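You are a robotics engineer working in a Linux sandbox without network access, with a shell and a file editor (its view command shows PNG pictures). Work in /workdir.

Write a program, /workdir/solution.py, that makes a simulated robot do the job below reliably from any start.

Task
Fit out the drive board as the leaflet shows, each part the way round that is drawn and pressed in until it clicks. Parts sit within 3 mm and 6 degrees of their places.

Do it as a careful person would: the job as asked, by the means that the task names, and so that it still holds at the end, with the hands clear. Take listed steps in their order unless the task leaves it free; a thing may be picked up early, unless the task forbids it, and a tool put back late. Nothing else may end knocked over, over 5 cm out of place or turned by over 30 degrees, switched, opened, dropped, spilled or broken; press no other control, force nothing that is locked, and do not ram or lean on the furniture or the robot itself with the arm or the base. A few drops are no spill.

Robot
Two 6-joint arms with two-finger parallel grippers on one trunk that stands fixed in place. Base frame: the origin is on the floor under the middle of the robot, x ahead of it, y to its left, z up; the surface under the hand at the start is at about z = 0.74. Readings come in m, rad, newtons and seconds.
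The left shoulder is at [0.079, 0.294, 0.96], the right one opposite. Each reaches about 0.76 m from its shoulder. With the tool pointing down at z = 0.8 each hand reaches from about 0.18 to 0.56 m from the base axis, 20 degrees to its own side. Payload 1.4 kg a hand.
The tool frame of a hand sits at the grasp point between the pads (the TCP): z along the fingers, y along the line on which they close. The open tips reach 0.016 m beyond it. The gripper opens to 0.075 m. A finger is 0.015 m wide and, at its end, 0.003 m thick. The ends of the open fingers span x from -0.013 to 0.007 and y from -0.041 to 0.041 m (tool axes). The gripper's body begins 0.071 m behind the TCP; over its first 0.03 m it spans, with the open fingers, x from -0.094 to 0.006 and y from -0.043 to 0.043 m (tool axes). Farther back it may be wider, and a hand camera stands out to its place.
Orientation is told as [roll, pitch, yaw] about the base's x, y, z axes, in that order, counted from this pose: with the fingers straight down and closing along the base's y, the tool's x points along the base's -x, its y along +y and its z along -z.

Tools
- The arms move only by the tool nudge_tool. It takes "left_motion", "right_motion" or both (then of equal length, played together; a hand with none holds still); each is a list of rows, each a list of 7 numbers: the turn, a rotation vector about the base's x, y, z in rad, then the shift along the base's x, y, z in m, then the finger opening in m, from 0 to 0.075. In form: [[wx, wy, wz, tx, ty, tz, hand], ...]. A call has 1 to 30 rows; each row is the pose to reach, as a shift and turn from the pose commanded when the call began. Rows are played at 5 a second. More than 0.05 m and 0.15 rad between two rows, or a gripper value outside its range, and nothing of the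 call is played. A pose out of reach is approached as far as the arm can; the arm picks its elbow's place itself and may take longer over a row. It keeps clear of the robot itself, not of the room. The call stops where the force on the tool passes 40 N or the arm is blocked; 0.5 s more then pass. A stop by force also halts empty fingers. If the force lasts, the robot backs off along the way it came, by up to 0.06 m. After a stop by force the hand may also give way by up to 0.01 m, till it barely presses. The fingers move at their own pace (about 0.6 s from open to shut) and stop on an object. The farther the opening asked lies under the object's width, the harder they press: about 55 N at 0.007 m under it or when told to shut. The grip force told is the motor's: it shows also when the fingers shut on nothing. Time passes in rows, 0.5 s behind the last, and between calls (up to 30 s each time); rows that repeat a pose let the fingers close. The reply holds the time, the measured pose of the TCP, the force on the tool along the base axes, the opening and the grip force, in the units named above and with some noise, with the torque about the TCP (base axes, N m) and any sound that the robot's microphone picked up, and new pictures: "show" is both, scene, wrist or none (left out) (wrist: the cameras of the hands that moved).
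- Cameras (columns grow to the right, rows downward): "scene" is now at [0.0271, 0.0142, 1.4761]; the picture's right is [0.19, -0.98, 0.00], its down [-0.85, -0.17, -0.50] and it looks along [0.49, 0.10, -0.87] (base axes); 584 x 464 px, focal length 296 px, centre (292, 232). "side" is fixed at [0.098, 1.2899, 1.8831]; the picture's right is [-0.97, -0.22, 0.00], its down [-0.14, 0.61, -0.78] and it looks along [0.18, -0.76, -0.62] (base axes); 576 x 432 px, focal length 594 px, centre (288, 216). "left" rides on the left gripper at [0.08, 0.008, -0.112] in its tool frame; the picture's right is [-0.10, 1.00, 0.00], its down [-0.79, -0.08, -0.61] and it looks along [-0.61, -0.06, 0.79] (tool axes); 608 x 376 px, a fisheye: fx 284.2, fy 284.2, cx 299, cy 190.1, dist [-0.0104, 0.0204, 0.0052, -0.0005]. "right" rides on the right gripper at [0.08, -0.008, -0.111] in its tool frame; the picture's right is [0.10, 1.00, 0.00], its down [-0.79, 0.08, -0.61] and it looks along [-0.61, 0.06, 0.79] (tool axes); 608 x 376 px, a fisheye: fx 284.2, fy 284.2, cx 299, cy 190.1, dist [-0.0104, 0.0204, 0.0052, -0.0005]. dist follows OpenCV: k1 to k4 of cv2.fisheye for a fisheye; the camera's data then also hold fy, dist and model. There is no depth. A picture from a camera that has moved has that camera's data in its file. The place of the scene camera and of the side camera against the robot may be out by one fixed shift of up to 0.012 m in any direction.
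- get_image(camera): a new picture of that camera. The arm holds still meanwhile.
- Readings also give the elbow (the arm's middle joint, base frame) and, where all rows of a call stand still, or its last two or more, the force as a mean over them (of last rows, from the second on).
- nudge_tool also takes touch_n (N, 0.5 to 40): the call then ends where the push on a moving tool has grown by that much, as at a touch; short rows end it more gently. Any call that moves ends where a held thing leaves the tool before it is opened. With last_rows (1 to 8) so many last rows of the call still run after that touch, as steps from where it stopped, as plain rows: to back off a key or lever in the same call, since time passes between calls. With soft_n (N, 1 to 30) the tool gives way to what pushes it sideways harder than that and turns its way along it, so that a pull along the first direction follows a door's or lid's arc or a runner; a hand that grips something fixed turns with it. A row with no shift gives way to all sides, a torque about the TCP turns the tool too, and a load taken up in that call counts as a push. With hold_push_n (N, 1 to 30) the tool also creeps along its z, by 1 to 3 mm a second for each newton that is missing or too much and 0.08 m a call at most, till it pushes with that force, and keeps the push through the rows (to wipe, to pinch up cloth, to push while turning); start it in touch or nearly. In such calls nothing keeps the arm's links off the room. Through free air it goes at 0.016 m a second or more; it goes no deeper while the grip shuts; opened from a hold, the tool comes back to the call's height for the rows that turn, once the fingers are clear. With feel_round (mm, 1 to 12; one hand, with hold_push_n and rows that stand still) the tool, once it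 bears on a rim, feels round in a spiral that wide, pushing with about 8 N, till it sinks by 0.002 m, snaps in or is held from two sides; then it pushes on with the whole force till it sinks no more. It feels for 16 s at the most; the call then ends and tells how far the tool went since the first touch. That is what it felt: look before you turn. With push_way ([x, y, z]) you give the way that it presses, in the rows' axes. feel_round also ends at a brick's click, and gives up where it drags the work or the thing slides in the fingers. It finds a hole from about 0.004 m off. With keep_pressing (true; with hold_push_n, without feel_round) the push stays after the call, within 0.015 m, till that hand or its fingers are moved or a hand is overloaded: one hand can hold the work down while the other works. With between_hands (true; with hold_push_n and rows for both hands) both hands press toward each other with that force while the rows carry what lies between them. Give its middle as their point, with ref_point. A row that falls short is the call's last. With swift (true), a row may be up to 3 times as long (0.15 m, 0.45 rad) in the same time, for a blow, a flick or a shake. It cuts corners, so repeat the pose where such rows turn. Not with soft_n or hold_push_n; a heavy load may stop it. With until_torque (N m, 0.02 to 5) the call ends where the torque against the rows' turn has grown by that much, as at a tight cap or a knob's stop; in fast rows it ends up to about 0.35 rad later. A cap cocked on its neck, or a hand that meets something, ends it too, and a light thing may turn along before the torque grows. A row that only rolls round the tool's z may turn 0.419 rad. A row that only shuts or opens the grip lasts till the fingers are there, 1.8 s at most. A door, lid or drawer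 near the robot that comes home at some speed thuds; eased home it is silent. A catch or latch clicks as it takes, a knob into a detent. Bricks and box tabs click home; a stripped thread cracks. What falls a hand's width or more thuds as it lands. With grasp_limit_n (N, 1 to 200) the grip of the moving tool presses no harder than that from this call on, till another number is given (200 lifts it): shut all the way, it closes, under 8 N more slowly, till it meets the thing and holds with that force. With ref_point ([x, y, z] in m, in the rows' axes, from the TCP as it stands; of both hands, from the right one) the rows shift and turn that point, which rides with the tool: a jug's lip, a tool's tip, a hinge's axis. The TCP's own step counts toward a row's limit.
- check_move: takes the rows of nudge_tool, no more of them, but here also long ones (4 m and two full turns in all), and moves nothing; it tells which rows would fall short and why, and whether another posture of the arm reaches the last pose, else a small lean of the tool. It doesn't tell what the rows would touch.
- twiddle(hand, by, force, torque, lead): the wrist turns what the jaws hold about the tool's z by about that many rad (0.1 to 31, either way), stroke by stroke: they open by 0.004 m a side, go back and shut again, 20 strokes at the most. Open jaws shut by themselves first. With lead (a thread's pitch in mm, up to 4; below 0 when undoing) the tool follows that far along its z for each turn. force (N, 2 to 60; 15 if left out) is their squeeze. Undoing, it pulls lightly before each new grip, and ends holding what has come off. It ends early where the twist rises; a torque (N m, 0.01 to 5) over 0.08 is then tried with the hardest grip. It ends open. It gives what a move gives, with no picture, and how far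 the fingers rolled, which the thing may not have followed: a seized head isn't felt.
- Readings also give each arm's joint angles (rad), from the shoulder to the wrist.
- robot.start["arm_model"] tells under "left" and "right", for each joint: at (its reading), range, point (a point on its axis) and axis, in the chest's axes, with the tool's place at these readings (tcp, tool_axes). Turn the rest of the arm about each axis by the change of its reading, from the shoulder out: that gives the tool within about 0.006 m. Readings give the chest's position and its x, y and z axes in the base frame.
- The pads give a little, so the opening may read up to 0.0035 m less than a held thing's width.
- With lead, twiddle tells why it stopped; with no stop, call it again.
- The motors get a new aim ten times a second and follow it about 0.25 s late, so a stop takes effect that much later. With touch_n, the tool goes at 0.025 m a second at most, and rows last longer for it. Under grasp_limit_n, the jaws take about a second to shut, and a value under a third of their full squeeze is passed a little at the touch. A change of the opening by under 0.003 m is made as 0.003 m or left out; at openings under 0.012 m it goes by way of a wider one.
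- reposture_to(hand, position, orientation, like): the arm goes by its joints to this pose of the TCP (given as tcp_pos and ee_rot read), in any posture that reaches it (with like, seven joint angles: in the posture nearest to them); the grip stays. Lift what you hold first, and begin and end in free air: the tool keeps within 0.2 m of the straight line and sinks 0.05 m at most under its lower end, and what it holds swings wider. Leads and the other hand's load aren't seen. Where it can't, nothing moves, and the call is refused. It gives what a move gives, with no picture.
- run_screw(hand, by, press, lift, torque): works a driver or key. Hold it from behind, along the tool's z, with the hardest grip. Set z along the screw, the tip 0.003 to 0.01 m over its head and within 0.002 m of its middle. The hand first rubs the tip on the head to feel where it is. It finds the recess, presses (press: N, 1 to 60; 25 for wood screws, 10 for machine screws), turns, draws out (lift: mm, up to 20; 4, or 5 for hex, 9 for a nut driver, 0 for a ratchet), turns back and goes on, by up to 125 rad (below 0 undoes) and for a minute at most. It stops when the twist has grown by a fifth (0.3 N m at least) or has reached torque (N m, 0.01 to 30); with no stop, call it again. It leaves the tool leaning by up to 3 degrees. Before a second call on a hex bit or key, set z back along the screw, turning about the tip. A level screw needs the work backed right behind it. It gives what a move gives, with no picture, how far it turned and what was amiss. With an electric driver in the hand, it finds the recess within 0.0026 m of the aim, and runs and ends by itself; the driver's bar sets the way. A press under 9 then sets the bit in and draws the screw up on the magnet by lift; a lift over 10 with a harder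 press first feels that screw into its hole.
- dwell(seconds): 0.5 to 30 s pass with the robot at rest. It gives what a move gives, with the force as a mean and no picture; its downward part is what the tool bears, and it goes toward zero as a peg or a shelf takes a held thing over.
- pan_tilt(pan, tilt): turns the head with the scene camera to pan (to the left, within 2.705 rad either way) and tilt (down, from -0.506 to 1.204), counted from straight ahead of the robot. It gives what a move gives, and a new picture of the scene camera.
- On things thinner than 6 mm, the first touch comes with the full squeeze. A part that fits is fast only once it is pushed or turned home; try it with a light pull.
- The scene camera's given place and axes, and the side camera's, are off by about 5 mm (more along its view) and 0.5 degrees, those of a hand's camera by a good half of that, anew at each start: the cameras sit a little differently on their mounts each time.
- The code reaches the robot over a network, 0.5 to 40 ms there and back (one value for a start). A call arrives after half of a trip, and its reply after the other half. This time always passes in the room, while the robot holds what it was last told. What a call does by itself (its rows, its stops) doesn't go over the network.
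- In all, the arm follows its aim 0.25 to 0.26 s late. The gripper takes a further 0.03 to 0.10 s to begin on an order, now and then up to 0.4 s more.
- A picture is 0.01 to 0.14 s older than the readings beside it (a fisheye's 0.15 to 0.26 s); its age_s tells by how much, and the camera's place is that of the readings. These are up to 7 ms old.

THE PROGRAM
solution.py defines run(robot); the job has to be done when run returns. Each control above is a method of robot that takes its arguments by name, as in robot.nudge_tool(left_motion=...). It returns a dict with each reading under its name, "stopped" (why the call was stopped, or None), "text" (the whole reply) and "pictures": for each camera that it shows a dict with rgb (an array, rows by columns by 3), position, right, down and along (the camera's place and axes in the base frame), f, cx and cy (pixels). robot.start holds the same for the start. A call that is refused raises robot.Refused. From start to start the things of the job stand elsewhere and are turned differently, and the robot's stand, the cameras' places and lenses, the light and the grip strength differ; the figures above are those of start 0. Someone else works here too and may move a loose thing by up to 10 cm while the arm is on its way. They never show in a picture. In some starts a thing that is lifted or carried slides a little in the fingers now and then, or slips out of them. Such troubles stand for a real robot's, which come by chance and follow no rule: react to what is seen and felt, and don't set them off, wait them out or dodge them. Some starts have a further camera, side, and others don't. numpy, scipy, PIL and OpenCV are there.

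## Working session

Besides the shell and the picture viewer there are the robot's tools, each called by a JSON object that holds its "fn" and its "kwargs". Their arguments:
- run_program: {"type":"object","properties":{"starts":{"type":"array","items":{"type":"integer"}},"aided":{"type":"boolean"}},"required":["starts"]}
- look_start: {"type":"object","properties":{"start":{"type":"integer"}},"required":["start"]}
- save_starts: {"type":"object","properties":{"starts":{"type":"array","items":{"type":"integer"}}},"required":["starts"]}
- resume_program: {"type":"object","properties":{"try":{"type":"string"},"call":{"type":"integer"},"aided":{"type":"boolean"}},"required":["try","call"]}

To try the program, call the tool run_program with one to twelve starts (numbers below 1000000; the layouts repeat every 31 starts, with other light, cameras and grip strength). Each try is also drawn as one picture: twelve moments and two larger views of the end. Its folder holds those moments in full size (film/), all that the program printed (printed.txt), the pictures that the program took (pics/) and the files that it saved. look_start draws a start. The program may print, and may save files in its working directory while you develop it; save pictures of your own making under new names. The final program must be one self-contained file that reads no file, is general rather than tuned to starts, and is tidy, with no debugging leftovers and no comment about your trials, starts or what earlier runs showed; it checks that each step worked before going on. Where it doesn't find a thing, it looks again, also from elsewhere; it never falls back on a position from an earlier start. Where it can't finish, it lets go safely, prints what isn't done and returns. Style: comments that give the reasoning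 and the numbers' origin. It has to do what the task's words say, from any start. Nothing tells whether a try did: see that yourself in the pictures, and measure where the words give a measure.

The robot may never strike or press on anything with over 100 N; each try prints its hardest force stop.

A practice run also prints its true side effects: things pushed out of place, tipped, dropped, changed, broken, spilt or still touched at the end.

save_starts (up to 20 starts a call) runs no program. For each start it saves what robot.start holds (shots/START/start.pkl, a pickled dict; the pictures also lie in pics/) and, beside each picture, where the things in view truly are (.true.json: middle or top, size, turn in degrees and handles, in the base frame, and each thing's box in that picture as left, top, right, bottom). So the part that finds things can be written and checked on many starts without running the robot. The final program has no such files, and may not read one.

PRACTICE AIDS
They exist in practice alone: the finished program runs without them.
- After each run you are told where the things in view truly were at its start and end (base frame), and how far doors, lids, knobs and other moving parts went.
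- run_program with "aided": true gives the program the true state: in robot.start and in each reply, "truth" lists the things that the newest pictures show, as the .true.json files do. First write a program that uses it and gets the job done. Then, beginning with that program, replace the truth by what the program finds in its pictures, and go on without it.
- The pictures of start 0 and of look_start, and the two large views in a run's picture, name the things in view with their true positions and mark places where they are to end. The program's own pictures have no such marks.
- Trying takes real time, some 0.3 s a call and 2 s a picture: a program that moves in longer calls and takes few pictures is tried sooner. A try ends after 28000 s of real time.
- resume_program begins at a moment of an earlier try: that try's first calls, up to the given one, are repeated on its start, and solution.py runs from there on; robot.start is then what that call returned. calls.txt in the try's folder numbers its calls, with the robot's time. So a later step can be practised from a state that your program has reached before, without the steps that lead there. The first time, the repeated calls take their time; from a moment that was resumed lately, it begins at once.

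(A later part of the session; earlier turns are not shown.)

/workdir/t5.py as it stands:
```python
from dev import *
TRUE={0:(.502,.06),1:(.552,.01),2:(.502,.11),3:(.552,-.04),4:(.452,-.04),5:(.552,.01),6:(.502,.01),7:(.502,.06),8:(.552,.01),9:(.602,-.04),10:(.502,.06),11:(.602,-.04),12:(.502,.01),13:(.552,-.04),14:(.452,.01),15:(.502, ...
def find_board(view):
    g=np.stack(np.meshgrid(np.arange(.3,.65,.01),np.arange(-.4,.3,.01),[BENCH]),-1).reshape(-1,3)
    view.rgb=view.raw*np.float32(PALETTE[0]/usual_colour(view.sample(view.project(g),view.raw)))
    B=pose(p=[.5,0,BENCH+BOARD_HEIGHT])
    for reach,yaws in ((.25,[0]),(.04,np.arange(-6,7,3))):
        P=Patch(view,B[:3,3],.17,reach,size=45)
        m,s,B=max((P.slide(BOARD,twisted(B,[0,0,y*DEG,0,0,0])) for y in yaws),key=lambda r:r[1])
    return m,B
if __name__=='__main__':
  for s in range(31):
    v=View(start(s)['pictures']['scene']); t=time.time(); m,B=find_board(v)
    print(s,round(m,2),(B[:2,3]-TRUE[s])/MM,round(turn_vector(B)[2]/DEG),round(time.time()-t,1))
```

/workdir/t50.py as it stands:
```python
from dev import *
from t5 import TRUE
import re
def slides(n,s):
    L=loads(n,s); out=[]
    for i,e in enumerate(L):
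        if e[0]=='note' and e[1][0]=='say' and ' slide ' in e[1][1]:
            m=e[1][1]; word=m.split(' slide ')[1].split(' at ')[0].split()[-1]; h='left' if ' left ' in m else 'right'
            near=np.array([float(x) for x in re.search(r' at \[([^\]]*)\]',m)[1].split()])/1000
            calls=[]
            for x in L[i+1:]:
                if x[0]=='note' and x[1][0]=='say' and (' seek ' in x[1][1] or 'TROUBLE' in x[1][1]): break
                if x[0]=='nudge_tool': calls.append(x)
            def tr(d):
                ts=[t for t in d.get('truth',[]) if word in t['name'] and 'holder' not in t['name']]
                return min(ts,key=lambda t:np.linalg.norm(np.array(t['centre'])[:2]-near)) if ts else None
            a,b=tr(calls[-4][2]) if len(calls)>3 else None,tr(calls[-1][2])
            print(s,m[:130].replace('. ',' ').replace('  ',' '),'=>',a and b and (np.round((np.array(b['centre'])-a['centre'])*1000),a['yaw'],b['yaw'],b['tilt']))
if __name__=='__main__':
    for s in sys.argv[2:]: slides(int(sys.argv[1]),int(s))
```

```bash
cd /workdir && cat src/i_job.py
```

```text
# ---------------------------------------------------------------- the job

# Where parts may be set down: between the board and the bench's front edge, in the board's frame.
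STAGE = np.array([(-0.215, -0.3, 0), (0, -0.3, 0), (0, 0.27, 0), (-0.215, 0.27, 0)])
# Looks of the left hand, mirrored for the right one: the point in the board's frame, then the arguments of from_side.
FIRST_LOOKS = [((-0.16, 0.22), 20, 25, 0.3), ((0.07, 0.17), -15, 25, 0.3), ((-0.13, 0.03), 0, 25, 0.3), ((-0.02, 0.06), -85, 35, 0.27)]
FURTHER_LOOKS = [((0.13, 0.05), -70, 30, 0.24), ((0.1, 0.24), 0, 20, 0.24), ((-0.17, 0.08), -60, 20, 0.24),
                 ((-0.08, 0.27), -30, 20, 0.24), ((0, 0.05), 0, 10, 0.24), ((-0.1, 0.2), -110, 30, 0.24)]
# Attempts at a socket: the steps of force (N), a shift across the slot, and rocking turns. Push fits take 6 to 30 N, but
# a part that won't go mostly sits on the rim, as the pictures may be a millimetre out, or it is in but tilted.
ROCKS = 3 * DEG * np.array([EX, -EX, EY, -EY])
ATTEMPTS = [((15, 21, 25), 0, ()), ((15, 21, 25), 0.9 * MM, ROCKS), ((15, 21, 26, 30), -0.9 * MM, ROCKS)]
MOST_STROKES = 14


class Job:
    def __init__(self, robot):
        self.robot, self.bench = robot, Bench()
        self.arms = [Arm(robot, name) for name in SIDES]
        self.arms[0].other, self.arms[1].other = self.arms[::-1]
        self.dislikes = {}  # for each kind, what its holds cost extra after they failed, by arm and hold
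        self.tried = None  # the kind, arm and hold that are being tried
        self.strokes = []

    # ------------------------------------------------------------ looking

    def park(self, arm):
        if gap(arm.T, parking(arm.side))[0] > 0.04:
            travel(arm, parking(arm.side), self.bench.relief())

    def face(self, arm, point, wish):
        """Turn a hand's camera on a patch of the bench."""
        patch = point + 0.025 * np.array([(x, y, 0.2) for x in (-1, 0, 1) for y in (-1, 0, 1)])
        relief = self.bench.relief()
        travel(arm, viewpoint(arm, patch, wish, relief, self.bench.scene(), [arm.other.T]), relief, WIDEST)

    def on_bench(self, arm, x, y):
        return carry(self.bench.board, (x, arm.side * y, -BOARD_HEIGHT))

    def survey(self):
        """Find the board with the head's camera, and all else with the hands' cameras, which learn their errors on it."""
        bench = self.bench
        for arm in self.arms:
            self.park(arm)
        overview = View(self.robot.pan_tilt(pan=0.0, tilt=1.0)["pictures"]["scene"])
        bench.find_board(overview)
        bench.find_leaflets(overview)
        for arm in self.arms:
            views = []
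            for place, heading, slope, distance in FIRST_LOOKS:
                self.face(arm, self.on_bench(arm, *place), from_side(arm.side * heading, slope, distance))
                views.append(arm.picture())
                bench.balance(views[-1])
            self.park(arm)
            arm.fit_mount(views)
            for k in (2, 3, 1, 0):
                arm.local = np.zeros(6)
                arm.place(views[k])
                bench.balance(views[k])
                if not arm.errors.sights:
                    bench.aim_at_board(views[k])
                bench.locate_camera(arm, views[k], reaches=(10, 6, 3, 2))
                gain = bench.balance(views[k])
                arm.gain = gain if arm.gain is None else arm.gain
            arm.local = np.zeros(6)
            bench.views += views
        bench.review()

    def look(self, arm):
        """A picture from a hand. The board in it tells where the hand truly is."""
        view, other = arm.picture(), arm.other
        view.hand += [(shape, inverse(view.T) @ T) for shape, T in whole_hand(other.T, other.opening)]
        bare = list(view.hand)
        view.hand += [(a.load.kind.shape, inverse(view.T) @ a.load_pose) for a in self.arms if a.load]
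        self.bench.balance(view)
        view.placed = self.bench.locate_camera(arm, view, reaches=(8, 4, 2))
        view.hand = bare
        return view

    def seek(self, kinds):
        """Look round the places of things that have moved, then all over the bench, till those kinds are complete."""
        bench, looks = self.bench, []
        for thing in [t for t in bench.things if not t.sure]:
            arm = min(self.arms, key=lambda a: np.linalg.norm(shoulder(a.side) - thing.middle))
            looks += [(arm, np.r_[thing.middle[:2], BENCH], arm.side * heading, 20, 0.26) for heading in (0, -70)]
        first = len(looks)
        for group in (FURTHER_LOOKS[:1], FURTHER_LOOKS[1:]):
            looks += [(arm, self.on_bench(arm, *place), arm.side * heading, *more) for arm in self.arms for place, heading, *more in group]
        for count, (arm, point, *side) in enumerate(looks, 1):
            self.park(arm.other)
            self.face(arm, point, from_side(*side))
            bench.views.append(self.look(arm))
            if count >= first:
                bench.review()
                if not any(map(bench.lacks, kinds)):
                    return
        bench.views = []
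        raise Trouble("not in sight: " + ", ".join(kind.name for kind in kinds if bench.lacks(kind)))

    def refit(self, arm, thing):
        """Fit a thing that is at rest in a new picture. Without the board in view, it gives the hand's height."""
        view, others = self.look(arm), self.bench.scene(thing)
        prior = stiffness((0.6, 0.6, 5), (4, 4, 0.8 if view.placed else 3))
        fit = fit_part([view], thing.kind, thing.T, prior, others, (8, 4, 2))
        score = agreement([view], thing.kind, fit.T, others)
        self.bench.views = [view]
        if Edges(view, thing.kind.shape, thing.T, others, 2).sharp.sum() < 10:
            return score  # it is hidden from here, so the picture tells nothing about it
        if score < PRESENT:
            thing.sure = False
            raise Trouble(f"the {thing.kind.name} isn't where it was")
        rise = 0 if view.placed else (carry(fit.T, thing.kind.middle) - thing.middle)[2]
        arm.local[5] -= rise
        thing.T = fit.T
        thing.check_way_round([view], others)
        thing.T = shifted(thing.T, -rise * EZ)
        return score

    def find_load(self, arm, slips=()):
        """Measure how a part sits in the jaws, starting from the known hold and from the likeliest of some slips.

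        That takes both hands' cameras: the holding hand's own one judges depth too poorly.
        """
        views = [self.look(arm), self.look(arm.other)]
        kind, others, tool = arm.load.kind, self.bench.scene(), arm.T
        starts = sorted((tool @ slip @ inverse(arm.hold) for slip in slips), key=lambda T: -agreement(views, kind, T, others))
        # Between the pads it slides and turns about the line on which they close, and it rocks a little.
        prior = stiffness((2, 3, 1.5), (2.5, 0.6, 2.5), tool)
        fits = [fit_part(views, kind, T, prior, others, (6, 3, 2)).T for T in [arm.load_pose] + starts[:4]]
        scores = np.array([agreement(views, kind, T, others) for T in fits])
        scores[0] += 0.03  # a slip has to be clearly better
        if scores.max() > PRESENT:
            arm.load.T = fits[scores.argmax()]
            is_turned = arm.load.check_way_round(views, others)
            arm.hold = inverse(arm.load.T) @ tool
            if is_turned:
                raise Trouble(f"the {kind.name} is another way round than it seemed")
        return scores.max()

    # ------------------------------------------------------------ handling

    def take(self, thing, pick, aside):
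        """Come down on a part with two looks on the way, grasp it and lift it."""
        arm, hold, relief = pick.arm, pick.hold, self.bench.relief(thing)
        plays = [play for play in (0.014, 0.01) if relief.room(carry(thing.T @ hold, hand_points(pick.span + play)[0]), 3) > MM]
        self.tried = thing.kind, arm, pick.number
        self.park(arm.other)
        travel(arm, shifted(thing.T @ hold, HOVER * EZ), self.bench.relief(), pick.span + max(plays, default=0.007))
        for height, step in ((0.012, 0.015), (0, 0.008)):
            planned = thing.T
            self.refit(arm, thing)
            distance, angle = gap(planned @ hold, thing.T @ hold)
            if distance > 0.008 or angle > 10 * DEG:
                raise Trouble(f"the {thing.kind.name} lies otherwise than it seemed")
            arm.go(shifted(thing.T @ hold, height * EZ), step, within=0.01 if height else 0.001)
        self.grasp(arm, thing, thing.T, pick.number, pick.span)
        self.bench.take(thing)
        if aside or pick.span != holds_of(thing.kind).width[pick.number]:
            arm.meant = None
        arm.go(shifted(arm.T, 0.036 * EZ), step=0.01)

    def grasp(self, arm, thing, T, number, span):
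        """Shut the jaws on a part at pose T. They centre it and mostly turn it square; the pads give by up to 3.5 mm."""
        holds, opened = holds_of(thing.kind), arm.jaws
        hold, width = holds.T[number], holds.width[number]
        arm.wait(3, jaws=0)
        # Jaws that close along the pins may pass over them, and then hold the body alone.
        body = thing.kind.grips[0][0].points @ hold[:3, 1]
        if abs(hold[2, 1]) > 0.9 and arm.opening < np.ptp(body) + 1.5 * MM:
            hold, width = shifted(hold, hold[:3, 1] * (body.mean() - hold[:3, 3] @ hold[:3, 1])), round(np.ptp(body), 4)
        if not width - 4 * MM < arm.opening < span + 1.5 * MM:
            arm.wait(3, jaws=max(opened, arm.opening + 0.006))
            thing.sure, self.bench.views = False, []
            raise Trouble(f"the {arm.name} hand didn't get the {thing.kind.name} as meant")
        H, square = inverse(T) @ arm.T, arm.opening < width + 1.5 * MM
        if square:
            H = turned(H, np.cross(H[:3, 1], hold[:3, 1]), thing.kind.middle)
        arm.load, arm.width, arm.meant = thing, width if square else round(arm.opening + MM, 3), number
        arm.hold = shifted(H, H[:3, 1] * ((hold - H)[:3, 3] @ H[:3, 1]))

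    def let_go(self, arm, T):
        thing, arm.load = arm.load, None
        thing.T = T
        self.bench.things.append(thing)
        arm.wait(3, jaws=arm.opening + 0.008)
        arm.go(shifted(arm.T, HOVER * EZ), step=0.012)
        return thing

    def set_down(self, arm, T):
        self.park(arm.other)
        travel(arm, shifted(T, 0.02 * EZ) @ arm.hold, self.bench.relief())
        self.look(arm)
        arm.go(T @ arm.hold, step=0.008, within=0.001)
        self.refit(arm, self.let_go(arm, settled(arm.load.kind, arm.load_pose)))

    def hand_over(self, giver, number, meeting):
        """The other hand comes up along its fingers, guided by its own camera, and shuts before this one opens."""
        taker, thing, relief = giver.other, giver.load, self.bench.relief()
        hold, width = holds_of(thing.kind).T[number], holds_of(thing.kind).width[number]
        self.tried = thing.kind, taker, number
        self.park(taker)
        travel(giver, meeting @ giver.hold, relief)
        travel(taker, giver.load_pose @ hold @ STANDOFF, relief, width + PASSING_PLAY)
        self.find_load(giver, SLIPS)
        holds = holds_of(thing.kind)
        cramped = taker.ease(np.array([giver.load_pose @ hold, giver.load_pose @ hold @ STANDOFF])).min() < 0.07
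        if cramped or holds.passing_costs(giver.hold, giver.width, -MM)[holds.takers == number] == np.inf:
            raise Trouble(f"the {thing.kind.name} has slid in the {giver.name} hand")
        try:
            for back, within in ((0.028, 0.01), (0, 0.001), (0, 0.001)):
                view = self.look(taker)
                prior = stiffness(1.2, 2 if view.placed else 4)
                seen = fit_part([view], thing.kind, giver.load_pose, prior, self.bench.scene(), (10, 6, 3, 2)).T
                target = seen @ hold @ pose(p=-back * EZ)
                if gap(taker.T, target)[0] > 1.2 * MM:
                    taker.go(target, step=0.012, within=within)
            if gap(taker.T, target)[0] > 4 * MM:
                raise Trouble(f"the {taker.name} hand doesn't get to the {thing.kind.name}")
            self.grasp(taker, thing, seen, number, width)
            giver.load, thing.sure = None, True
            giver.wait(3, jaws=giver.width + PASSING_PLAY)
        finally:
            empty = taker if giver.load else giver
            empty.back_off(-0.07 * empty.T[:3, 2])
        self.park(giver)

    def post_watcher(self, arm, T):
        """Set the idle hand where its camera sees the held part at pose T across the other camera's line of sight."""
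        tool, points = T @ arm.hold, carry(T, surface_points(arm.load.kind.shape.solids, 9))
        sight = unit((tool @ arm.mount)[:3, 3] - points.mean(0))

        def wish(offsets):
            ways = unit(offsets)
            return np.linalg.norm(offsets, axis=1) / 0.08 + 4 * (ways @ sight) ** 2 + 3 * np.abs(ways[:, 2] - 0.55)

        relief, scene = self.bench.relief(), self.bench.scene() + whole_hand(tool, arm.opening)
        # The robot keeps its arms apart by their commands, and the command of a press lies well beyond the part.
        rivals = [tool, shifted(tool, HOVER * EZ), arm.bearing(shifted(tool, -0.01 * EZ), inverse(arm.hold)[:3, 3], 25)]
        try:
            travel(arm.other, viewpoint(arm.other, points, wish, relief, scene, rivals), relief, WIDEST)
        except Trouble:
            return False
        return True

    def line_up(self, arm, goal, watched):
        """Bring the held part to a pose from above, in steps, with a look after each."""
        for count, height in enumerate((0.006, 0, 0, 0)):
            arm.go(arm.eased(shifted(goal, height * EZ)) @ arm.hold, step=0.01, within=0.003 if height else 0.0006)
            if watched and count < 2:
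                self.find_load(arm)
            else:
                self.look(arm)
            miss = twist_between(arm.load_pose, arm.eased(goal))
            if not height and np.linalg.norm(miss[3:5]) < 0.7 * MM and np.linalg.norm(miss[:3]) < 1.5 * DEG:
                break

    def plug(self, arm, seat, goal):
        """Line the part up over its socket, press it in till it clicks, and check that it stays there."""
        kind, mouth = arm.load.kind, shifted(goal, EZ * seat.depth)
        self.tried = kind, arm, arm.meant
        self.park(arm.other)
        travel(arm, shifted(mouth, 0.025 * EZ) @ arm.hold, self.bench.relief())
        watched = self.post_watcher(arm, mouth)
        for forces, shift, rocks in ATTEMPTS:
            across = shift * (EX if kind is CARD else EY)
            if watched:
                self.find_load(arm, SLIPS)
            self.line_up(arm, shifted(mouth, 2.5 * MM * EZ + across), watched)
            arm.clicked = arm.hindered = False
            arm.play(between(arm.aim, shifted(arm.aim, EZ * (goal[2, 3] + 5 * MM - arm.load_pose[2, 3])), 0.004))
            arm.press(arm.eased(shifted(goal, across)) @ arm.hold, inverse(arm.hold)[:3, 3], forces, rocks)
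            if arm.clicked:
                thing = self.let_go(arm, goal)
                thing.seat = seat
                self.refit(arm, thing)
                return
            arm.back_off(EZ * (seat.depth + 0.008), 0.008)
            if arm.hindered:
                self.park(arm.other)
                watched = False
        self.dislike(kind, arm, arm.meant)
        raise Trouble(f"the {kind.name} didn't click in")

    def slide(self, thing, stroke):
        """Come down with the shut finger tips on or behind a part, and move it along the bench."""
        arm, tip = stroke.arm, lowest_tips(stroke.axes[None])[0]
        self.strokes.append(stroke)
        self.park(arm.other)
        travel(arm, tips_at(stroke.axes[None], stroke.way[0] + 0.03 * EZ)[0], self.bench.relief(), 0)
        self.refit(arm, thing)
        tools = tips_at(stroke.axes[None], stroke.way + (thing.middle - stroke.origin) * [1, 1, 0])
        tools = [drawn_in(arm, T, 6 * MM, 1.2 * LEAST_BEND) for T in tools]
        if any(T is None for T in tools):
            raise Trouble(f"the {arm.name} arm can't reach so far")
        arm.go(shifted(tools[0], 5 * MM * EZ), step=0.008, within=0.001)
        aims = [arm.bearing(arm.reading_for(T), tip, stroke.force) for T in tools]
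        thing.T, thing.sure, self.bench.views = shifted(thing.T, stroke.shift), False, []
        arm.play(between(arm.aim, aims[0], 0.004) + aims[:1])
        if not arm.reply["stopped"]:
            arm.play(aims[1:] + aims[-1:])
        arm.back_off(0.03 * EZ - 4 * MM * outward(arm.side, arm.T[:3, 3])[:, 0], 0.008)

    # ------------------------------------------------------------ deciding

    def plan(self, thing, relief=None):
        """The plan for a part and the first free seat of its kind."""
        bench, kind = self.bench, thing.kind
        seat = next(seat for seat in SEATS if seat.kind is kind and not bench.is_filled(seat))
        relief = relief or bench.relief(thing)
        dislike = self.dislikes.setdefault(kind, np.zeros((2, len(holds_of(kind).T))))
        return Plan(self.arms, seat, bench.board, relief, relief.free_spots(carry(bench.board, STAGE), 4), dislike)

    def carry_on(self, arm):
        """Plug the held part in, pass it to the other hand or set it down, whichever is the cheapest way on."""
        plan, cost, goal, takers = self.plan(arm.load), np.inf, None, []
        if arm.meant is not None:
            cost, goal = plan.seat_pose(arm)
            takers = plan.takers(arm) if cost > PASSING + 0.5 else []
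        stage_cost, stage = plan.stage_pose(arm) if min([cost] + [c for c, _ in takers]) > REGRASP + 2 else (np.inf, None)
        for taker_cost, number in takers:
            if taker_cost < min(cost, stage_cost):
                meeting = meeting_pose(arm, plan.holds.T[number], plan.relief)
                if meeting is not None:
                    return self.hand_over(arm, number, meeting)
        if min(cost, stage_cost) == np.inf:
            raise Trouble(f"there is no place for the {arm.load.kind.name}")
        if cost <= stage_cost:
            return self.plug(arm, plan.seat, goal)
        return self.set_down(arm, stage)

    def fetch(self, things, aside):
        """Take the handiest of some parts. If none can be taken, make room or slide one nearer."""
        pick, thing = min(((self.plan(t).pick(t.T, aside), t) for t in things), key=lambda pair: pair[0].cost)
        if pick.cost < np.inf:
            self.take(thing, pick, aside)
        elif not any(self.get_at(t, aside) for t in things) and not any(self.get_at(t, True) for t in self.neighbours(thing)):
            raise Trouble(f"the {thing.kind.name} is out of reach")

    def neighbours(self, thing):
        others = [t for t in self.bench.loose() if t is not thing and t.kind is not CARD]
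        apart = {t: np.linalg.norm(t.middle - thing.middle) for t in others}
        return sorted((t for t in others if apart[t] < 0.16), key=apart.get)

    def get_at(self, thing, aside):
        """Make one move toward a part that can't be grasped: clear a neighbour away, or slide it. Tells if there is one."""
        bench = self.bench
        movable = {t: pick for t in self.neighbours(thing) if (pick := self.plan(t).pick(t.T, True)).cost < np.inf}
        if thing.kind is not CARD and self.plan(thing).pick(thing.T, aside).cost < np.inf:
            return False
        hindering = [t for t in movable if self.plan(thing, bench.relief(thing, t)).pick(thing.T, aside).cost < np.inf]
        stroke = Stroke(np.inf)
        if not hindering and thing.kind is not CARD and len(self.strokes) < MOST_STROKES:
            stroke = plan_stroke(self.arms, thing, bench.relief(thing), self.strokes)
            if movable and stroke.cost > 15:
                cleared = plan_stroke(self.arms, thing, bench.relief(thing, *movable), self.strokes)
                hindering = list(movable) if cleared.cost < stroke.cost - 5 else []
        if hindering:
            self.take(hindering[0], movable[hindering[0]], True)
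        elif stroke.cost < np.inf:
            self.slide(thing, stroke)
        return bool(hindering) or stroke.cost < np.inf

    def will_be_awkward(self, thing):
        """Whether a part beyond the board's middle is much harder to take once the earlier steps are done."""
        bench, place = self.bench, [seat.kind for seat in SEATS].index(thing.kind)
        if place == 0 or carry(inverse(bench.board), thing.middle)[0] < 0:
            return False
        gone = [t for t in bench.loose() if t.kind in [seat.kind for seat in SEATS[:place]]]
        later = bench.relief(thing, *gone, seated=SEATS[:place])
        cost = self.plan(thing, later).pick(thing.T, False).cost
        return cost == np.inf or cost > self.plan(thing).pick(thing.T, False).cost + REGRASP

    def tidy(self):
        """The move that is due before any new part is taken. Tells whether there was one."""
        holder = next((arm for arm in self.arms if arm.load), None)
        unsure = [t.kind for t in self.bench.things if not t.sure]
        if holder:
            self.carry_on(holder)
        elif unsure:
            self.seek(unsure)
        return bool(holder or unsure)

    def complete_survey(self):
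        missing = [kind for kind in WANTED if kind.grips and self.bench.lacks(kind)]
        if missing:
            self.seek(missing)
        return True

    def gather(self):
        """Bring forward what the card and the drivers would shut off behind the board."""
        if self.tidy():
            return False
        awkward = [t for t in self.bench.loose() if self.will_be_awkward(t)]
        if awkward:
            self.fetch(awkward, True)
        return not awkward

    def fill(self, seat):
        if self.tidy():
            return False
        if self.bench.is_filled(seat):
            return True
        things = [t for t in self.bench.loose() if t.kind is seat.kind]
        if things:
            self.fetch(things, False)
        else:
            self.seek([seat.kind])
        return False

    def dislike(self, kind, arm, number):
        """Add to the cost of an arm's holds that lie within 20 degrees of one that failed."""
        self.dislikes[kind][self.arms.index(arm)] += 0.7 * are_alike(holds_of(kind).T, holds_of(kind).T[number], 20)

    def recover(self):
        """After a trouble: note a part that has fallen, and think less of holds like the one that was tried."""
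        for arm in self.arms:
            if arm.load:
                arm.wait(2)
            if arm.has_lost_load:
                thing, arm.load = arm.load, None
                thing.T, thing.sure = settled(thing.kind, arm.load_pose), False
                self.bench.things.append(thing)
                self.bench.views, self.tried = [], None
        if self.tried:
            self.dislike(*self.tried)

    def persist(self, task, patience):
        """Make a task's moves till it says that it is done, through so many troubles. Tells whether it is."""
        for _ in range(40):
            try:
                self.tried = None
                if task():
                    return True
            except (Trouble, self.robot.Refused) as trouble:
                print("Trying again:", trouble)
                self.recover()
                patience -= 1
                if patience == 0:
                    break
        return False

    def withdraw(self):
        """Set down whatever is still held and take both hands away."""
        holder = next((arm for arm in self.arms if arm.load), None)
        if holder:
            holder.meant = None
            self.carry_on(holder)
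            return False
        self.arms.reverse()
        for arm in self.arms:
            self.park(arm)
        return True

    def work(self):
        self.survey()
        self.persist(self.complete_survey, 1)
        self.persist(self.gather, 4)
        for step in STEPS:
            if not all([self.persist(functools.partial(self.fill, seat), 10) for seat in step]):
                break
```

```bash
cd /workdir && cat src/h_travel.py src/j_run.py; cat t51.py; cat t24.py; cat t56.py
```

```text
# ---------------------------------------------------------------- getting about


def drawn_in(arm, T, most, bend=0.3):
    """The pose drawn toward the shoulder as far as the reach demands, or None if that takes more than so much (m)."""
    inward = -outward(arm.side, T[:3, 3])[:, 0]
    return next((P for way in np.linspace(0, most, 16) if arm.ease(P := shifted(T, way * inward), bend) > 0), None)


def raised(arm, T, height):
    return T if T[2, 3] >= height else drawn_in(arm, shifted(T, EZ * (height - T[2, 3])), 0.15)


def swing_between(side, A, B, bulge):
    """Readings from A to B in steps that a row may take. All joints turn evenly, with a bulge added on the way."""
    a, b = joints_for(side, A), joints_for(side, B)
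    share = np.linspace(0, 1, 80)[:, None]
    joints = a + share * (b - a) + np.sin(np.pi * share) * bulge
    if slack(joints).min() < min(slack(a), slack(b), 0.1) - 0.01:
        return None
    way, last = [], A
    for T, ahead in itertools.pairwise(link_frames(side, q)[6] for q in joints[1:]):
        distance, angle = gap(last, ahead)
        if distance > 0.04 or angle > 0.13:
            way.append(last := T)
    return way + [B]


def is_free(relief, arm, T, hand):
    balls = arm_points(arm.side, joints_for(arm.side, T))
    return relief.room(carry(T, hand), 14) > 0.012 and relief.room(balls[balls[:, 0] > 0.2], 45) > 0.045


def apartness(arm, T, hand, other):
    """How much farther (m) than it should the arm at a pose stays from the other arm at a pose of its own."""
    balls = [arm_points(a.side, joints_for(a.side, P)) for a, P in ((arm, T), (arm.other, other))]
    return min(cdist(*balls).min() - 0.12, cdist(carry(T, hand), balls[1]).min() - 0.065,
               hand_clearance(carry(inverse(other) @ T, hand), arm.other.opening) - 0.015)


def travel(arm, T, relief, jaws=None):
    """Up, across and down to a pose, at the least height that clears everything. The jaws move once the hand is up.

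    If the direct ways are barred, as by the other arm, ever wider detours are tried.
    """
    hand = [*hand_points(arm.opening), *hand_points(arm.opening if jaws is None else jaws)]
    if arm.load:
        hand.append(carry(inverse(arm.hold), surface_points(arm.load.kind.shape.solids, 10)))
    hand, here, other, ends = np.vstack(hand), arm.T, arm.other.T, []
    # Where the hands are close at the start or at the goal, it is enough that they come no closer.
    least = min(0, *(apartness(arm, P, hand, other) - 0.003 for P in (here, T)))

    def is_clear(P):
        return is_free(relief, arm, P, hand) and apartness(arm, P, hand, other) > least

    for height in BENCH + np.array([0.05, 0.08, 0.11, 0.14, 0.18, 0.23, 0.3]):
        A, B = raised(arm, here, height), raised(arm, T, height)
        if A is not None and B is not None and is_clear(A) and is_clear(B):
            if all(apartness(arm, P, hand, other) > least - 0.005 for P in between(here, A) + between(B, T)):
                ends.append((A, B))
    bulges = np.random.default_rng(0).normal(size=(120, 6)) * np.linspace(0.15, 0.6, 120)[:, None]
    for (A, B), bulge in [(pair, 0) for pair in ends] + list(zip(itertools.cycle(ends), bulges)):
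        start, end = arm.reading if A is here else arm.reading_for(A), arm.errors.reading_for(B)
        across = swing_between(arm.side, start, end, bulge)
        if across and all(map(is_clear, map(arm.errors.true, across[-2::-1]))):
            arm.local = np.zeros(6)
            up = [] if A is here else between(arm.reading, start)
            down = [] if B is T else between(end, arm.reading_for(T), 0.03)
            if jaws is not None:
                arm.follow(up)
                up = []
            arm.follow(up + across + down, jaws)
            return
    raise Trouble(f"there is no free way for the {arm.name} arm")


def parking(side):
    return pose(aimed(0.6 * side, 0), (0.27, 0.46 * side, 1.0))


LOOKING = attitudes(range(-135, 136, 15), range(-20, 71, 10), (0, 45, -45, 90, -90))
# Places in the camera's frame that lie in the upper half of its picture, clear of the fingers, and a cost for each.
SIGHTS, SIGHT_COSTS = (np.array(column) for column in zip(*[
    (distance * unit(np.array([right, -up, 1])), cost) for distance in (0.18, 0.22, 0.26, 0.3, 0.35)
    for right, up, cost in ((0, 0.21, 0), (0, 0.42, 0.3), (0.4, 0.25, 0.5), (-0.4, 0.25, 0.5))]))


def from_side(heading, slope, distance):
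    """A wish for a camera that looks toward a heading, at a slope from straight down (degrees), from that far."""
    eye = -distance * aimed(heading * DEG, slope * DEG)[:, 2]
    return lambda offsets: np.linalg.norm(offsets - eye, axis=1) / 0.05


def viewpoint(arm, points, wish, relief, scene, rivals):
    """The best tool pose for seeing some points past a scene, clear of the other arm at each of its rival poses.

    The wish gives the cost of camera places, counted from the points' middle. The hand stays higher than the
    tallest loose thing, the card in its stand, in case that has been moved.
    """
    middle, hand = points.mean(0), np.vstack(hand_points(WIDEST))
    tools = poses(LOOKING[:, None], middle - carry(arm.mount, SIGHTS) @ LOOKING.transpose(0, 2, 1))
    eyes, ease = (tools @ arm.mount)[:, :3, 3], arm.ease(tools)
    cost = wish(eyes - middle) + np.tile(SIGHT_COSTS, len(LOOKING)) + np.abs(tools[:, 2, 1]) + np.exp(-np.abs(ease) / 0.2)
    order = np.flatnonzero(ease > 0.12)
    rough = carry_all(tools[order], hand[::9])
    free = (relief.room(rough, 18) > 0.02) & (rough[..., 2].min(1) > BENCH + 0.08)
    for other in rivals:
        free[free] = hand_clearance(carry(inverse(other), rough[free]), arm.other.opening) > 0.055
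    best, least = None, np.inf
    for k in sorted(order[free], key=cost.__getitem__)[:400]:
        if cost[k] >= least:
            break
        to = points - eyes[k]
        total = cost[k] + 5 * (cast(scene, eyes[k], unit(to))[0] < np.linalg.norm(to, axis=1)).mean()
        if total < least and is_free(relief, arm, shifted(tools[k], -0.01 * EZ), hand):
            if all(apartness(arm, tools[k], hand, other) > 0.035 for other in rivals):
                best, least = tools[k], total
    if best is None:
        raise Trouble(f"the {arm.name} hand finds no place to look from")
    return best




def run(robot):
    job = Job(robot)
    try:
        job.work()
    except (Trouble, robot.Refused) as trouble:
        print("Giving up:", trouble)
    job.persist(job.withdraw, 4)
    undone = [f"{seat.kind.name} ({seat.name})" for seat in SEATS if not job.bench.is_filled(seat)]
    print("Not done: " + ", ".join(undone) if undone else "All parts are in and have clicked.")
from dev import *
from t5 import TRUE
import re
def episodes(n,s):
    L=loads(n,s)
    for i,e in enumerate(L):
        if e[0]=='note' and e[1][0]=='say' and ' slide ' in e[1][1]:
            m=e[1][1]; word=m.split(' slide ')[1].split(' at ')[0].split()[-1]; h='left' if ' left ' in m else 'right'
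            near=np.array([float(x) for x in re.search(r' at \[([^\]]*)\]',m)[1].split()])/1000
            calls=[]; look=None; txt=[]
            for x in L[i+1:]:
                if x[0]=='note' and x[1][0]=='say':
                    if ' seek ' in x[1][1] or 'TROUBLE' in x[1][1]: break
                    txt.append(x[1][1])
                if x[0]=='note' and x[1][0]=='look': look=x[1]; calls=calls[-1:]
                if x[0]=='nudge_tool': calls.append(x)
            yield m,word,h,near,calls,look,txt,L
def show(n,s,which):
    for k,(m,word,h,near,calls,look,txt,L) in enumerate(episodes(n,s)):
        if k not in which or look is None: continue
        print(s,m[:140]); 
        for t in txt: print('   ',t[:150])
        _,tag,hh,Tc,M,gain,held,B,*more=look; Tt=Tc@inverse(M); R0_=tool(calls[0][2],h)
        F=pose(p=(*TRUE[s%31],.768))@inverse(B)  # program frame -> true
        corners=np.array([(x,y,16) for x in(7,-7) for y in (3,-3)])*MM
        for c in calls:
            d=c[2]; T=F@twisted(Tt,twist_between(R0_,tool(d,h))); P=carry(T,corners); p=P[P[:,2].argmin()]
            ts=[t for t in d.get('truth',[]) if word in t['name'] and 'holder' not in t['name']]
            t=min(ts,key=lambda t:np.linalg.norm(np.array(t['centre'])[:2]-near)) if ts else None
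            rest=carry(T,SHUT_REST); tips=carry(T,SHUT_TIPS); inb=lambda q:(np.abs(q[:,0]-TRUE[s%31][0])<.0957)&(np.abs(q[:,1]-TRUE[s%31][1])<.129)
            over=[q[inb(q),2].min(initial=1) for q in (tips,rest)]
            print(f"   {d['time_s']:.1f} r{len(c[1][h+'_motion'])} tip {np.round(p*1000,1)} overboard {np.round(np.array(over)*1000-768,1)} F {d[h+'_wrist_force']} part {t and t['centre']} {d['stopped'] or ''} {'SHORT' if 'out of reach' in d['text'] else ''}")
if __name__=='__main__':
    for a in sys.argv[2:]:
        s,w=a.split(':'); show(int(sys.argv[1]),int(s),[int(x) for x in w.split(',')])
from fake import *
def setup(layout):
    rb=FakeRobot(layout); job=Job(rb); b=job.bench; b.board=rb.B; b.things=[Thing(t.kind,t.T) for t in rb.things]
    b.ground=Relief([(ROBOT,np.eye(4)),(NEIGHBOURS,b.board),(rb.leaf,b.board)])
    for e in rb.err.values(): e.values=Errors.USUAL.copy()
    return rb,job,b
def put(rb,arm,T):
    rb.read[arm.name]=rb.cmd[arm.name]=arm.errors.reading_for(T); arm.take(rb.reply()); arm.aim=arm.reading
def desc(t): return f"lean {np.arccos(np.clip(-t[2,2],-1,1))/DEG:.0f} az {np.arctan2(t[1,2],t[0,2])/DEG:.0f} close {np.round(t[:3,1],1)} at {np.round(t[:3,3]*1000)}"
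if __name__=='__main__':
  import __main__
  for layout in map(int,sys.argv[1:]):
    rb,job,b=setup(layout); rng=np.random.default_rng(0); rb.nudge_tool=lambda **k: rb.reply()
    for seat in SEATS:
        thing=next(t for t in b.loose() if t.kind is seat.kind); b.take(thing); plan=job.plan(thing); H=plan.holds
        ks=np.argwhere(plan.seated<plan.seated.min()+1.2); txt=''
        for k,n in ks[rng.permutation(len(ks))[:4]]:
            arm=job.arms[k]; arm.load,arm.hold,arm.width,arm.meant=thing,H.T[n],H.width[n],n; rb.w[arm.name]=arm.width; rb.w[arm.other.name]=.075
            _,goal=plan.seat_pose(arm); mouth=shifted(goal,EZ*seat.depth)
            put(rb,arm,shifted(mouth,.025*EZ)@arm.hold); put(rb,arm.other,parking(arm.other.side))
            res=[]; ov,ot=viewpoint,travel
            def vp(*a):
                res.append('novp'); r=ov(*a); res[-1]=r; return r
            g=Job.post_watcher.__globals__; g['viewpoint']=vp; Arm.follow=lambda *a,**k:None
            r=job.post_watcher(arm,mouth); g['viewpoint']=ov
            if r:
                eye=((res[0]@arm.other.mount)-mouth)[:3,3]; own=((mouth@arm.hold@arm.mount)-mouth)[:3,3]
                txt+=f" ok d{np.linalg.norm(eye)*1000:.0f} a{np.arccos(unit(eye)@unit(own))/DEG:.0f} e{np.arcsin(unit(eye)[2])/DEG:.0f} |"
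            else: txt+=f" {'NOVP' if isinstance(res[0],str) else 'NOWAY'} {arm.name} {desc(arm.T)} |"
            arm.load=None
        print(seat.name,txt,flush=True)
        thing.T,thing.seat=b.board@seat.T,seat; b.things.append(thing)
from t26 import *
import io,contextlib
def troubles(n,s,ctx=2):
    f=io.StringIO()
    with contextlib.redirect_stdout(f): brief(n,s,0,2000,1)
    L=f.getvalue().split('\n'); show=set()
    for i,l in enumerate(L):
        if 'TROUBLE' in l: show|=set(range(i-ctx,i+1))
    print('==',s)
    for i in sorted(show): print(L[i][:150].replace('<run_path>.Trouble: ',''))
def calls(n,s,t0,t1):
    for e in loads(n,s):
        if e[0]=='nudge_tool' and t0<=e[2]['time_s']<=t1:
            d=e[2]
            for h in SIDES:
                rows=e[1].get(h+'_motion',[])
                if rows: print(round(d['time_s'],1),h[0],len(rows),np.round(np.array(rows[-1][:6])/U,0),np.round(np.array(d[h+'_tcp_pos'])*1000),d[h+'_wrist_force'],d[h+'_width'],np.round(np.delete(d[h+'_joint angles'],2),2),d['stopped'] or '',d.get('heard') or '')
if __name__=='__main__':
    for s in sys.argv[2:]: troubles(int(sys.argv[1]),int(s))
```

```bash
cd /workdir && python3 t50.py 17 56 40 58 2>&1 | cut -c1-200
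```

```text
56 t53 slide loop jumper at [701  1.] right F5 lean 38 az 5 close [0.7 0.3 0.6] at [703  1 754.] by [ -0 -64.] => (array([-2., -1.,  0.]), -54.0, -54.0, 90)
56 t113 slide loop jumper at [700  1.] right F5 lean 38 az 45 close [-0.8 -0.1 -0.5] at [702  1 753.] by [ -0 -64.] => None
56 t128 slide loop jumper at [700  3.] right F5 lean 48 az 75 close [-0.6 -0.4 -0.6] at [703  3 752.] by [ -0 -72.] => None
56 t139 slide loop jumper at [700  3.] right F5 lean 44 az 35 close [0.2 0.8 0.6] at [703  3 752.] by [ 19 -70.] => (array([0., 0., 0.]), -54.0, -54.0, 90)
56 t169 slide loop jumper at [700  0.] right F5 lean 44 az 15 close [-0.7 0.3 -0.6] at [702  0 754.] by [ 19 -70.] => (array([0., 0., 0.]), -54.0, -54.0, 90)
56 t1079 slide loop jumper at [701  1.] left F5 lean 48 az -25 close [-0.5 0.5 -0.7] at [703 -0 752.] by [ 0 128.] => (array([1., 0., 0.]), -54.0, -54.0, 90)
40 t67 slide green fuse at [738 105.] left F5 lean 52 az 4 close [-0.6 0.2 -0.8] at [737 108 750.] by [ 0 56.] => (array([ 2., 23.,  0.]), -51.0, -45.0, 88)
40 t121 slide yellow fuse at [772 175.] left F5 lean 57 az -10 close [-0.5 0.3 -0.8] at [773 180 750.] by [-42 24.] => (array([-34.,  19.,   0.]), -82.0, -88.0, 88)
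40 t172 slide relay at [735 35.] right F5 lean 54 az 46 close [-0.6 -0.2 -0.8] at [737 39 768.] by [ 10 -39.] => (array([  6., -21.,   0.]), 80.0, 80.0, 90)
40 t288 slide green fuse at [740 128.] left F5 lean 52 az 6 close [-0.6 0.2 -0.8] at [738 131 750.] by [ 0 56.] => (array([-12.,  43.,  12.]), -45.0, 114.0, 180)
40 t375 slide relay at [741 14.] left F5 lean 57 az -43 close [ 0.6 -0.2 0.8] at [743 10 767.] by [ 0 40.] => (array([-4., 28.,  0.]), 80.0, 80.0, 90)
40 t404 slide relay at [738 41.] left F5 lean 54 az -41 close [ 0.6 -0.2 0.8] at [739 37 767.] by [10 39.] => (array([  0., -12.,   0.]), 80.0, 90.0, 90)
40 t440 slide relay at [737 30.] left F5 lean 54 az -42 close [ 0.6 -0.2 0.8] at [739 25 767.] by [10 39.] => (array([ 1., -2.,  0.]), 90.0, -90.0, 90)
40 t474 slide relay at [738 28.] left F5 lean 52 az -12 close [-0.6 0.1 -0.8] at [740 23 767.] by [10 39.] => (array([1., 1., 0.]), -90.0, -79.0, 90)
40 t523 slide relay at [740 29.] left F5 lean 57 az -32 close [-0.3 0.5 -0.8] at [734 24 767.] by [ 0 40.] => (array([ -1., -10.,   0.]), -79.0, -89.0, 90)
40 t572 slide relay at [738 20.] right F5 lean 57 az 45 close [-0.6 -0.2 -0.8] at [740 17 767.] by [ 6 23.] => (array([-5., -6.,  0.]), -89.0, -87.0, 90)
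40 t629 slide relay at [733 13.] left F5 lean 52 az -13 close [-0.6 0.1 -0.8] at [735  8 767.] by [10 39.] => (array([2., 2., 0.]), -87.0, -92.0, 90)
40 t675 slide relay at [735 14.] right F5 lean 52 az 15 close [0.6 0.2 0.8] at [737 11 767.] by [ 6 23.] => (array([0., 0., 0.]), -92.0, 89.0, 90)
40 t730 slide relay at [735 15.] left F5 lean 57 az -33 close [-0.3 0.5 -0.8] at [730 10 767.] by [10 39.] => (array([ 0., -2.,  0.]), 89.0, -92.0, 90)
40 t775 slide relay at [735 13.] right F0 lean 48 az 15 close [0.6 0.2 0.7] at [729 -21 757.] by [ 8 31.] => (array([-2., 23.,  0.]), -92.0, 104.0, 90)
58 t50 slide blue fuse at [681 -66.] left F5 lean 50 az -50 close [ 0.6 -0.3 0.7] at [681 -63 750.] by [ 0 136.] => (array([0., 0., 0.]), -61.0, -61.0, 88)
58 t106 slide blue fuse at [682 -67.] left F5 lean 48 az -20 close [-0.6 0.2 -0.7] at [681 -64 750.] by [ 0 136.] => (array([0., 0., 0.]), -61.0, -61.0, 88)
58 t146 slide blue fuse at [682 -68.] right F5 lean 48 az 11 close [0.6 0.4 0.7] at [682 -62 750.] by [ 0 120.] => (array([-1., 98.,  0.]), -61.0, -49.0, 88)
58 t198 slide blue fuse at [680 32.] left F5 lean 44 az -53 close [ 0.8 -0.2 0.6] at [679 35 751.] by [ 8 31.] => (array([-4.,  5.,  0.]), -49.0, -35.0, 88)
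58 t233 slide blue fuse at [676 36.] left F5 lean 38 az -33 close [-0.8 0.2 -0.6] at [674 38 751.] by [19 70.] => (array([11., 59.,  0.]), -35.0, -38.0, 88)
```

```bash
cd /workdir && python3 t51.py 17 56:0,1,2,3,4,5 58:0,1,2,3,4 2>&1 | cut -c1-190
```

```text
56 t53 slide loop jumper at [701.   1.] right F5 lean 38 az 5 close [0.7 0.3 0.6] at [703.   1. 754.] by [ -0. -64.]
      t88 look r cam [-0.2  0.2  0.4 -5.1  0.4 -2.4]
      t88 refit [ 0.   0.1  0.7  0.7  0.1 -1.1] 0.88 local [-0.2 -0.3  0.2 -0.8 -0.   0.2]
   87.9 r1 tip [678.5 -15.1 784.7] overboard [232.   44.4] F [4.0, 2.7, -0.7] part [0.683, -0.017, 0.747]  
   89.5 r4 tip [688.4 -18.  761.2] overboard [232.   27.1] F [-10.6, -4.8, 1.8] part [0.683, -0.017, 0.747]  
   90.2 r1 tip [685.  -18.4 755.5] overboard [232.   18.1] F [11.4, 5.3, -3.2] part [0.683, -0.017, 0.747]  
   91.1 r1 tip [686.8 -17.2 761.6] overboard [232.   23.9] F [-1.2, -1.4, 2.0] part [0.683, -0.017, 0.747]  
   91.8 r1 tip [686.3 -18.2 759.8] overboard [232.   22.3] F [-7.5, -2.8, 1.5] part [0.683, -0.017, 0.747]  
   94.2 r9 tip [680.8 -20.9 749.5] overboard [232.   10.2] F [2.3, 1.8, 5.2] part [0.683, -0.017, 0.747]  
   96.6 r9 tip [673.  -89.  737.7] overboard [232.   -3.1] F [7.0, 2.8, -0.9] part [0.681, -0.018, 0.747]  
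   98.2 r5 tip [667.7 -90.5 764. ] overboard [17.8 17.8] F [-3.5, -0.9, -0.5] part [0.681, -0.018, 0.747]  
56 t113 slide loop jumper at [700.   1.] right F5 lean 38 az 45 close [-0.8 -0.1 -0.5] at [702.   1. 753.] by [ -0. -64.]
      t128 look r cam [ 0.  -0.2  0.3 -8.7 -5.7  0. ]
      t128 refit [-0.1  0.   0.2  0.3  2.1 -1.3] 1.03 local [-0.1 -0.1  0.3 -8.  -5.  -0.7]
   128.3 r1 tip [675.4 -22.9 780.2] overboard [41.5 40.6] F [-3.9, -1.8, -2.9] part [0.681, -0.018, 0.747]  
56 t139 slide loop jumper at [700.   3.] right F5 lean 44 az 35 close [0.2 0.8 0.6] at [703.   3. 752.] by [ 19. -70.]
      t154 look r cam None
   153.9 r1 tip [685.6 -14.6 783. ] overboard [232.   46.8] F [-12.0, -4.6, 1.4] part [0.681, -0.018, 0.747]  
56 t169 slide loop jumper at [700.   0.] right F5 lean 44 az 15 close [-0.7  0.3 -0.6] at [702.   0. 754.] by [ 19. -70.]
      t193 look r cam [ 0.2 -0.2  0.7 -1.6 -1.9  2.1]
      t193 refit [-0.1  0.2  0.6  0.9  1.4 -1.4] 0.93 local [ 0.1  0.   0.5 -1.3 -1.4  0.5]
   192.6 r1 tip [682.8 -20.7 782.7] overboard [232.   39.4] F [-8.2, -5.2, 0.6] part [0.681, -0.018, 0.747]  
56 t1079 slide loop jumper at [701.   1.] left F5 lean 48 az -25 close [-0.5  0.5 -0.7] at [703.  -0. 752.] by [  0. 128.]
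      t1094 look l cam None
      t1094 refit [0. 0. 0. 0. 0. 0.] 0.00 local [0. 0. 0. 0. 0. 0.]
   1093.5 r1 tip [684.8 -19.1 781.3] overboard [232.   36.7] F [-0.5, -0.2, 0.7] part [0.681, -0.018, 0.747]  
   1095.0 r4 tip [684.2 -18.8 759. ] overboard [232.   14.4] F [-4.9, 1.7, 0.9] part [0.681, -0.018, 0.747]  
   1095.8 r1 tip [684.9 -19.2 757.6] overboard [232.   12.5] F [-3.6, 0.1, 1.6] part [0.681, -0.018, 0.747]  
   1098.3 r9 tip [682.8 -18.4 749.5] overboard [232.    4.9] F [1.4, -0.9, 4.8] part [0.682, -0.018, 0.747]  
   1102.2 r17 tip [672.5 108.6 737.6] overboard [232.   22.6] F [4.1, -2.5, -0.1] part [0.682, -0.018, 0.747]  
   1103.8 r5 tip [668.9 109.4 766.8] overboard [232.   51.1] F [10.3, -2.0, -4.8] part [0.682, -0.018, 0.747]  
58 t50 slide blue fuse at [681. -66.] left F5 lean 50 az -50 close [ 0.6 -0.3  0.7] at [681. -63. 750.] by [  0. 136.]
      t88 look l cam [ 0.3 -0.1 -0.1  1.1  2.8  0.2]
      t88 refit [ 0.3 -0.  -1.9 -0.2 -0.7 -1.5] 0.70 local [ 0.1 -0.  -0.   0.2  0.8  0.3]
   87.8 r1 tip [686.  -66.  779.7] overboard [33.5 32.5] F [-5.1, 3.3, 1.6] part [0.683, -0.069, 0.745]  
   89.4 r4 tip [682.1 -65.9 755. ] overboard [7.3 7.7] F [8.2, -5.5, -1.6] part [0.683, -0.069, 0.745]  
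   90.2 r1 tip [681.6 -65.5 753.4] overboard [5.8 6.4] F [1.5, -1.9, 0.1] part [0.683, -0.069, 0.745]  
   90.9 r1 tip [682.8 -65.2 754.5] overboard [6.8 7.3] F [-5.4, 3.2, 2.8] part [0.683, -0.069, 0.745]  
   91.6 r1 tip [683.5 -66.9 757.1] overboard [9.9 9.4] F [-10.4, 5.7, 3.5] part [0.683, -0.069, 0.745]  
   94.2 r10 tip [679.1 -66.8 747.7] overboard [-1.   0.1] F [-5.0, 3.5, 7.3] part [0.683, -0.069, 0.745]  
   98.4 r18 tip [678.1  62.7 745.5] overboard [-5.  -2.6] F [6.3, -5.3, 0.8] part [0.683, -0.069, 0.745]  
   100.3 r7 tip [673.   63.9 773. ] overboard [21.3 23.8] F [-2.8, 0.9, -1.4] part [0.683, -0.069, 0.745]  
58 t106 slide blue fuse at [682. -67.] left F5 lean 48 az -20 close [-0.6  0.2 -0.7] at [681. -64. 750.] by [  0. 136.]
      t125 look l cam [ 0.3 -0.5  0.1  0.2  0.7 -1. ]
      t125 refit [-0.3  0.1  1.  -0.2  1.8 -0.3] 0.68 local [ 0.2 -0.3  0.  -0.   0.3  0.1]
   124.8 r1 tip [682.1 -72.7 781.6] overboard [232.   33.9] F [0.0, 0.1, 1.3] part [0.683, -0.069, 0.745]  
   126.4 r4 tip [680.9 -71.6 754.4] overboard [232.    5.7] F [-11.8, 7.4, 2.6] part [0.683, -0.069, 0.745]  
   129.1 r10 tip [683.7 -58.5 748.5] overboard [232.    0.5] F [8.1, -5.0, 4.1] part [0.683, -0.069, 0.745]  
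   133.3 r18 tip [682.1  75.7 743.6] overboard [232.   -4.4] F [7.7, -2.3, 1.7] part [0.683, -0.069, 0.745]  
   135.2 r7 tip [677.2  77.7 771.2] overboard [232.   23.2] F [2.0, -0.5, -1.8] part [0.683, -0.069, 0.745]  
58 t146 slide blue fuse at [682. -68.] right F5 lean 48 az 11 close [0.6 0.4 0.7] at [682. -62. 750.] by [  0. 120.]
      t168 look r cam [-0.3 -0.1  0.1 -3.6  0.8 -0.3]
      t168 refit [-0.1  0.1 -0.4 -0.1  0.8 -0.8] 0.74 local [-0.2 -0.3  0.  -0.6  0.3  0.5]
   168.3 r1 tip [681.6 -66.6 781.5] overboard [232.   33.2] F [-1.0, 0.2, 1.7] part [0.683, -0.069, 0.745]  
   169.9 r4 tip [681.8 -63.2 752.6] overboard [232.   6.] F [-11.3, -4.4, 4.4] part [0.683, -0.069, 0.745]  
   170.6 r1 tip [684.7 -64.5 756.2] overboard [232.    9.2] F [6.8, 2.7, -0.7] part [0.683, -0.069, 0.745]  
   171.3 r1 tip [683.8 -64.1 754.5] overboard [232.    7.7] F [-3.0, -1.4, 2.0] part [0.683, -0.069, 0.745]  
   173.8 r9 tip [681. -66. 746.] overboard [232.  -2.] F [2.4, 0.8, 6.0] part [0.684, -0.068, 0.745]  
   177.5 r16 tip [682.5  49.  747.7] overboard [232.    1.6] F [3.0, 0.9, 5.3] part [0.687, 0.029, 0.745]  
   179.4 r7 tip [677.7  47.3 774. ] overboard [232.   26.4] F [5.8, 3.2, -2.2] part [0.682, 0.029, 0.745]  
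58 t198 slide blue fuse at [680.  32.] left F5 lean 44 az -53 close [ 0.8 -0.2  0.6] at [679.  35. 751.] by [ 8. 31.]
      t208 look l cam [-0.1  0.2 -0.3  0.2 -0.5  0.7]
      t208 refit [ 0.1 -0.  -0.1 -0.1 -1.2 -2. ] 0.72 local [-0.   0.2 -0.2  0.2 -0.3  0.4]
   207.9 r1 tip [680.8  31.8 782.2] overboard [45.  44.6] F [-0.3, -0.7, 1.3] part [0.682, 0.029, 0.745]  
   209.5 r4 tip [679.   29.9 754.8] overboard [16.8 15.9] F [-9.0, 3.9, 2.6] part [0.682, 0.029, 0.745]  
   210.2 r1 tip [681.   30.3 756.2] overboard [19.  18.4] F [-5.2, 1.9, 0.1] part [0.682, 0.029, 0.745]  
   212.6 r9 tip [677.   33.4 746.9] overboard [7.8 6.7] F [4.6, -0.7, 4.5] part [0.683, 0.029, 0.745]  
   214.1 r5 tip [686.7  62.8 745.5] overboard [232.   12.2] F [2.5, -0.2, 2.6] part [0.684, 0.035, 0.754]  
   215.9 r6 tip [684.4  64.  772.7] overboard [232.   38.6] F [9.6, -2.5, -2.1] part [0.678, 0.034, 0.745]  
58 t233 slide blue fuse at [676.  36.] left F5 lean 38 az -33 close [-0.8  0.2 -0.6] at [674.  38. 751.] by [19. 70.]
      t250 look l cam [ 0.4 -0.5 -0.1 -0.4 -1.1  1.4]
      t250 refit [-0.1  0.1 -1.  -0.5  0.1 -0.8] 0.53 local [ 0.3 -0.4 -0.1 -0.3 -0.7  1.1]
   249.8 r1 tip [673.9  33.8 782.6] overboard [232.   39.9] F [0.4, -1.0, 1.0] part [0.678, 0.034, 0.745]  
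   251.3 r4 tip [677.2  36.1 754.8] overboard [232.   14.1] F [-12.8, 3.4, 2.7] part [0.678, 0.034, 0.745]  
   252.1 r1 tip [674.6  36.9 751.9] overboard [232.    9.8] F [-2.7, -0.2, -1.0] part [0.678, 0.034, 0.745]  
   252.8 r1 tip [675.5  35.1 755.2] overboard [232.  13.] F [2.7, -0.6, -1.8] part [0.678, 0.034, 0.745]  
   255.0 r8 tip [671.7  37.6 748.1] overboard [3.2 3.2] F [3.1, -1.3, 4.7] part [0.679, 0.033, 0.745]  
   257.6 r10 tip [688.1 102.9 747.8] overboard [232.   74.2] F [-6.3, -0.4, 3.5] part [0.691, 0.091, 0.745]  
   259.3 r6 tip [685.2 104.6 779.1] overboard [232.  105.2] F [-0.3, -0.3, -1.9] part [0.689, 0.093, 0.745]  
```

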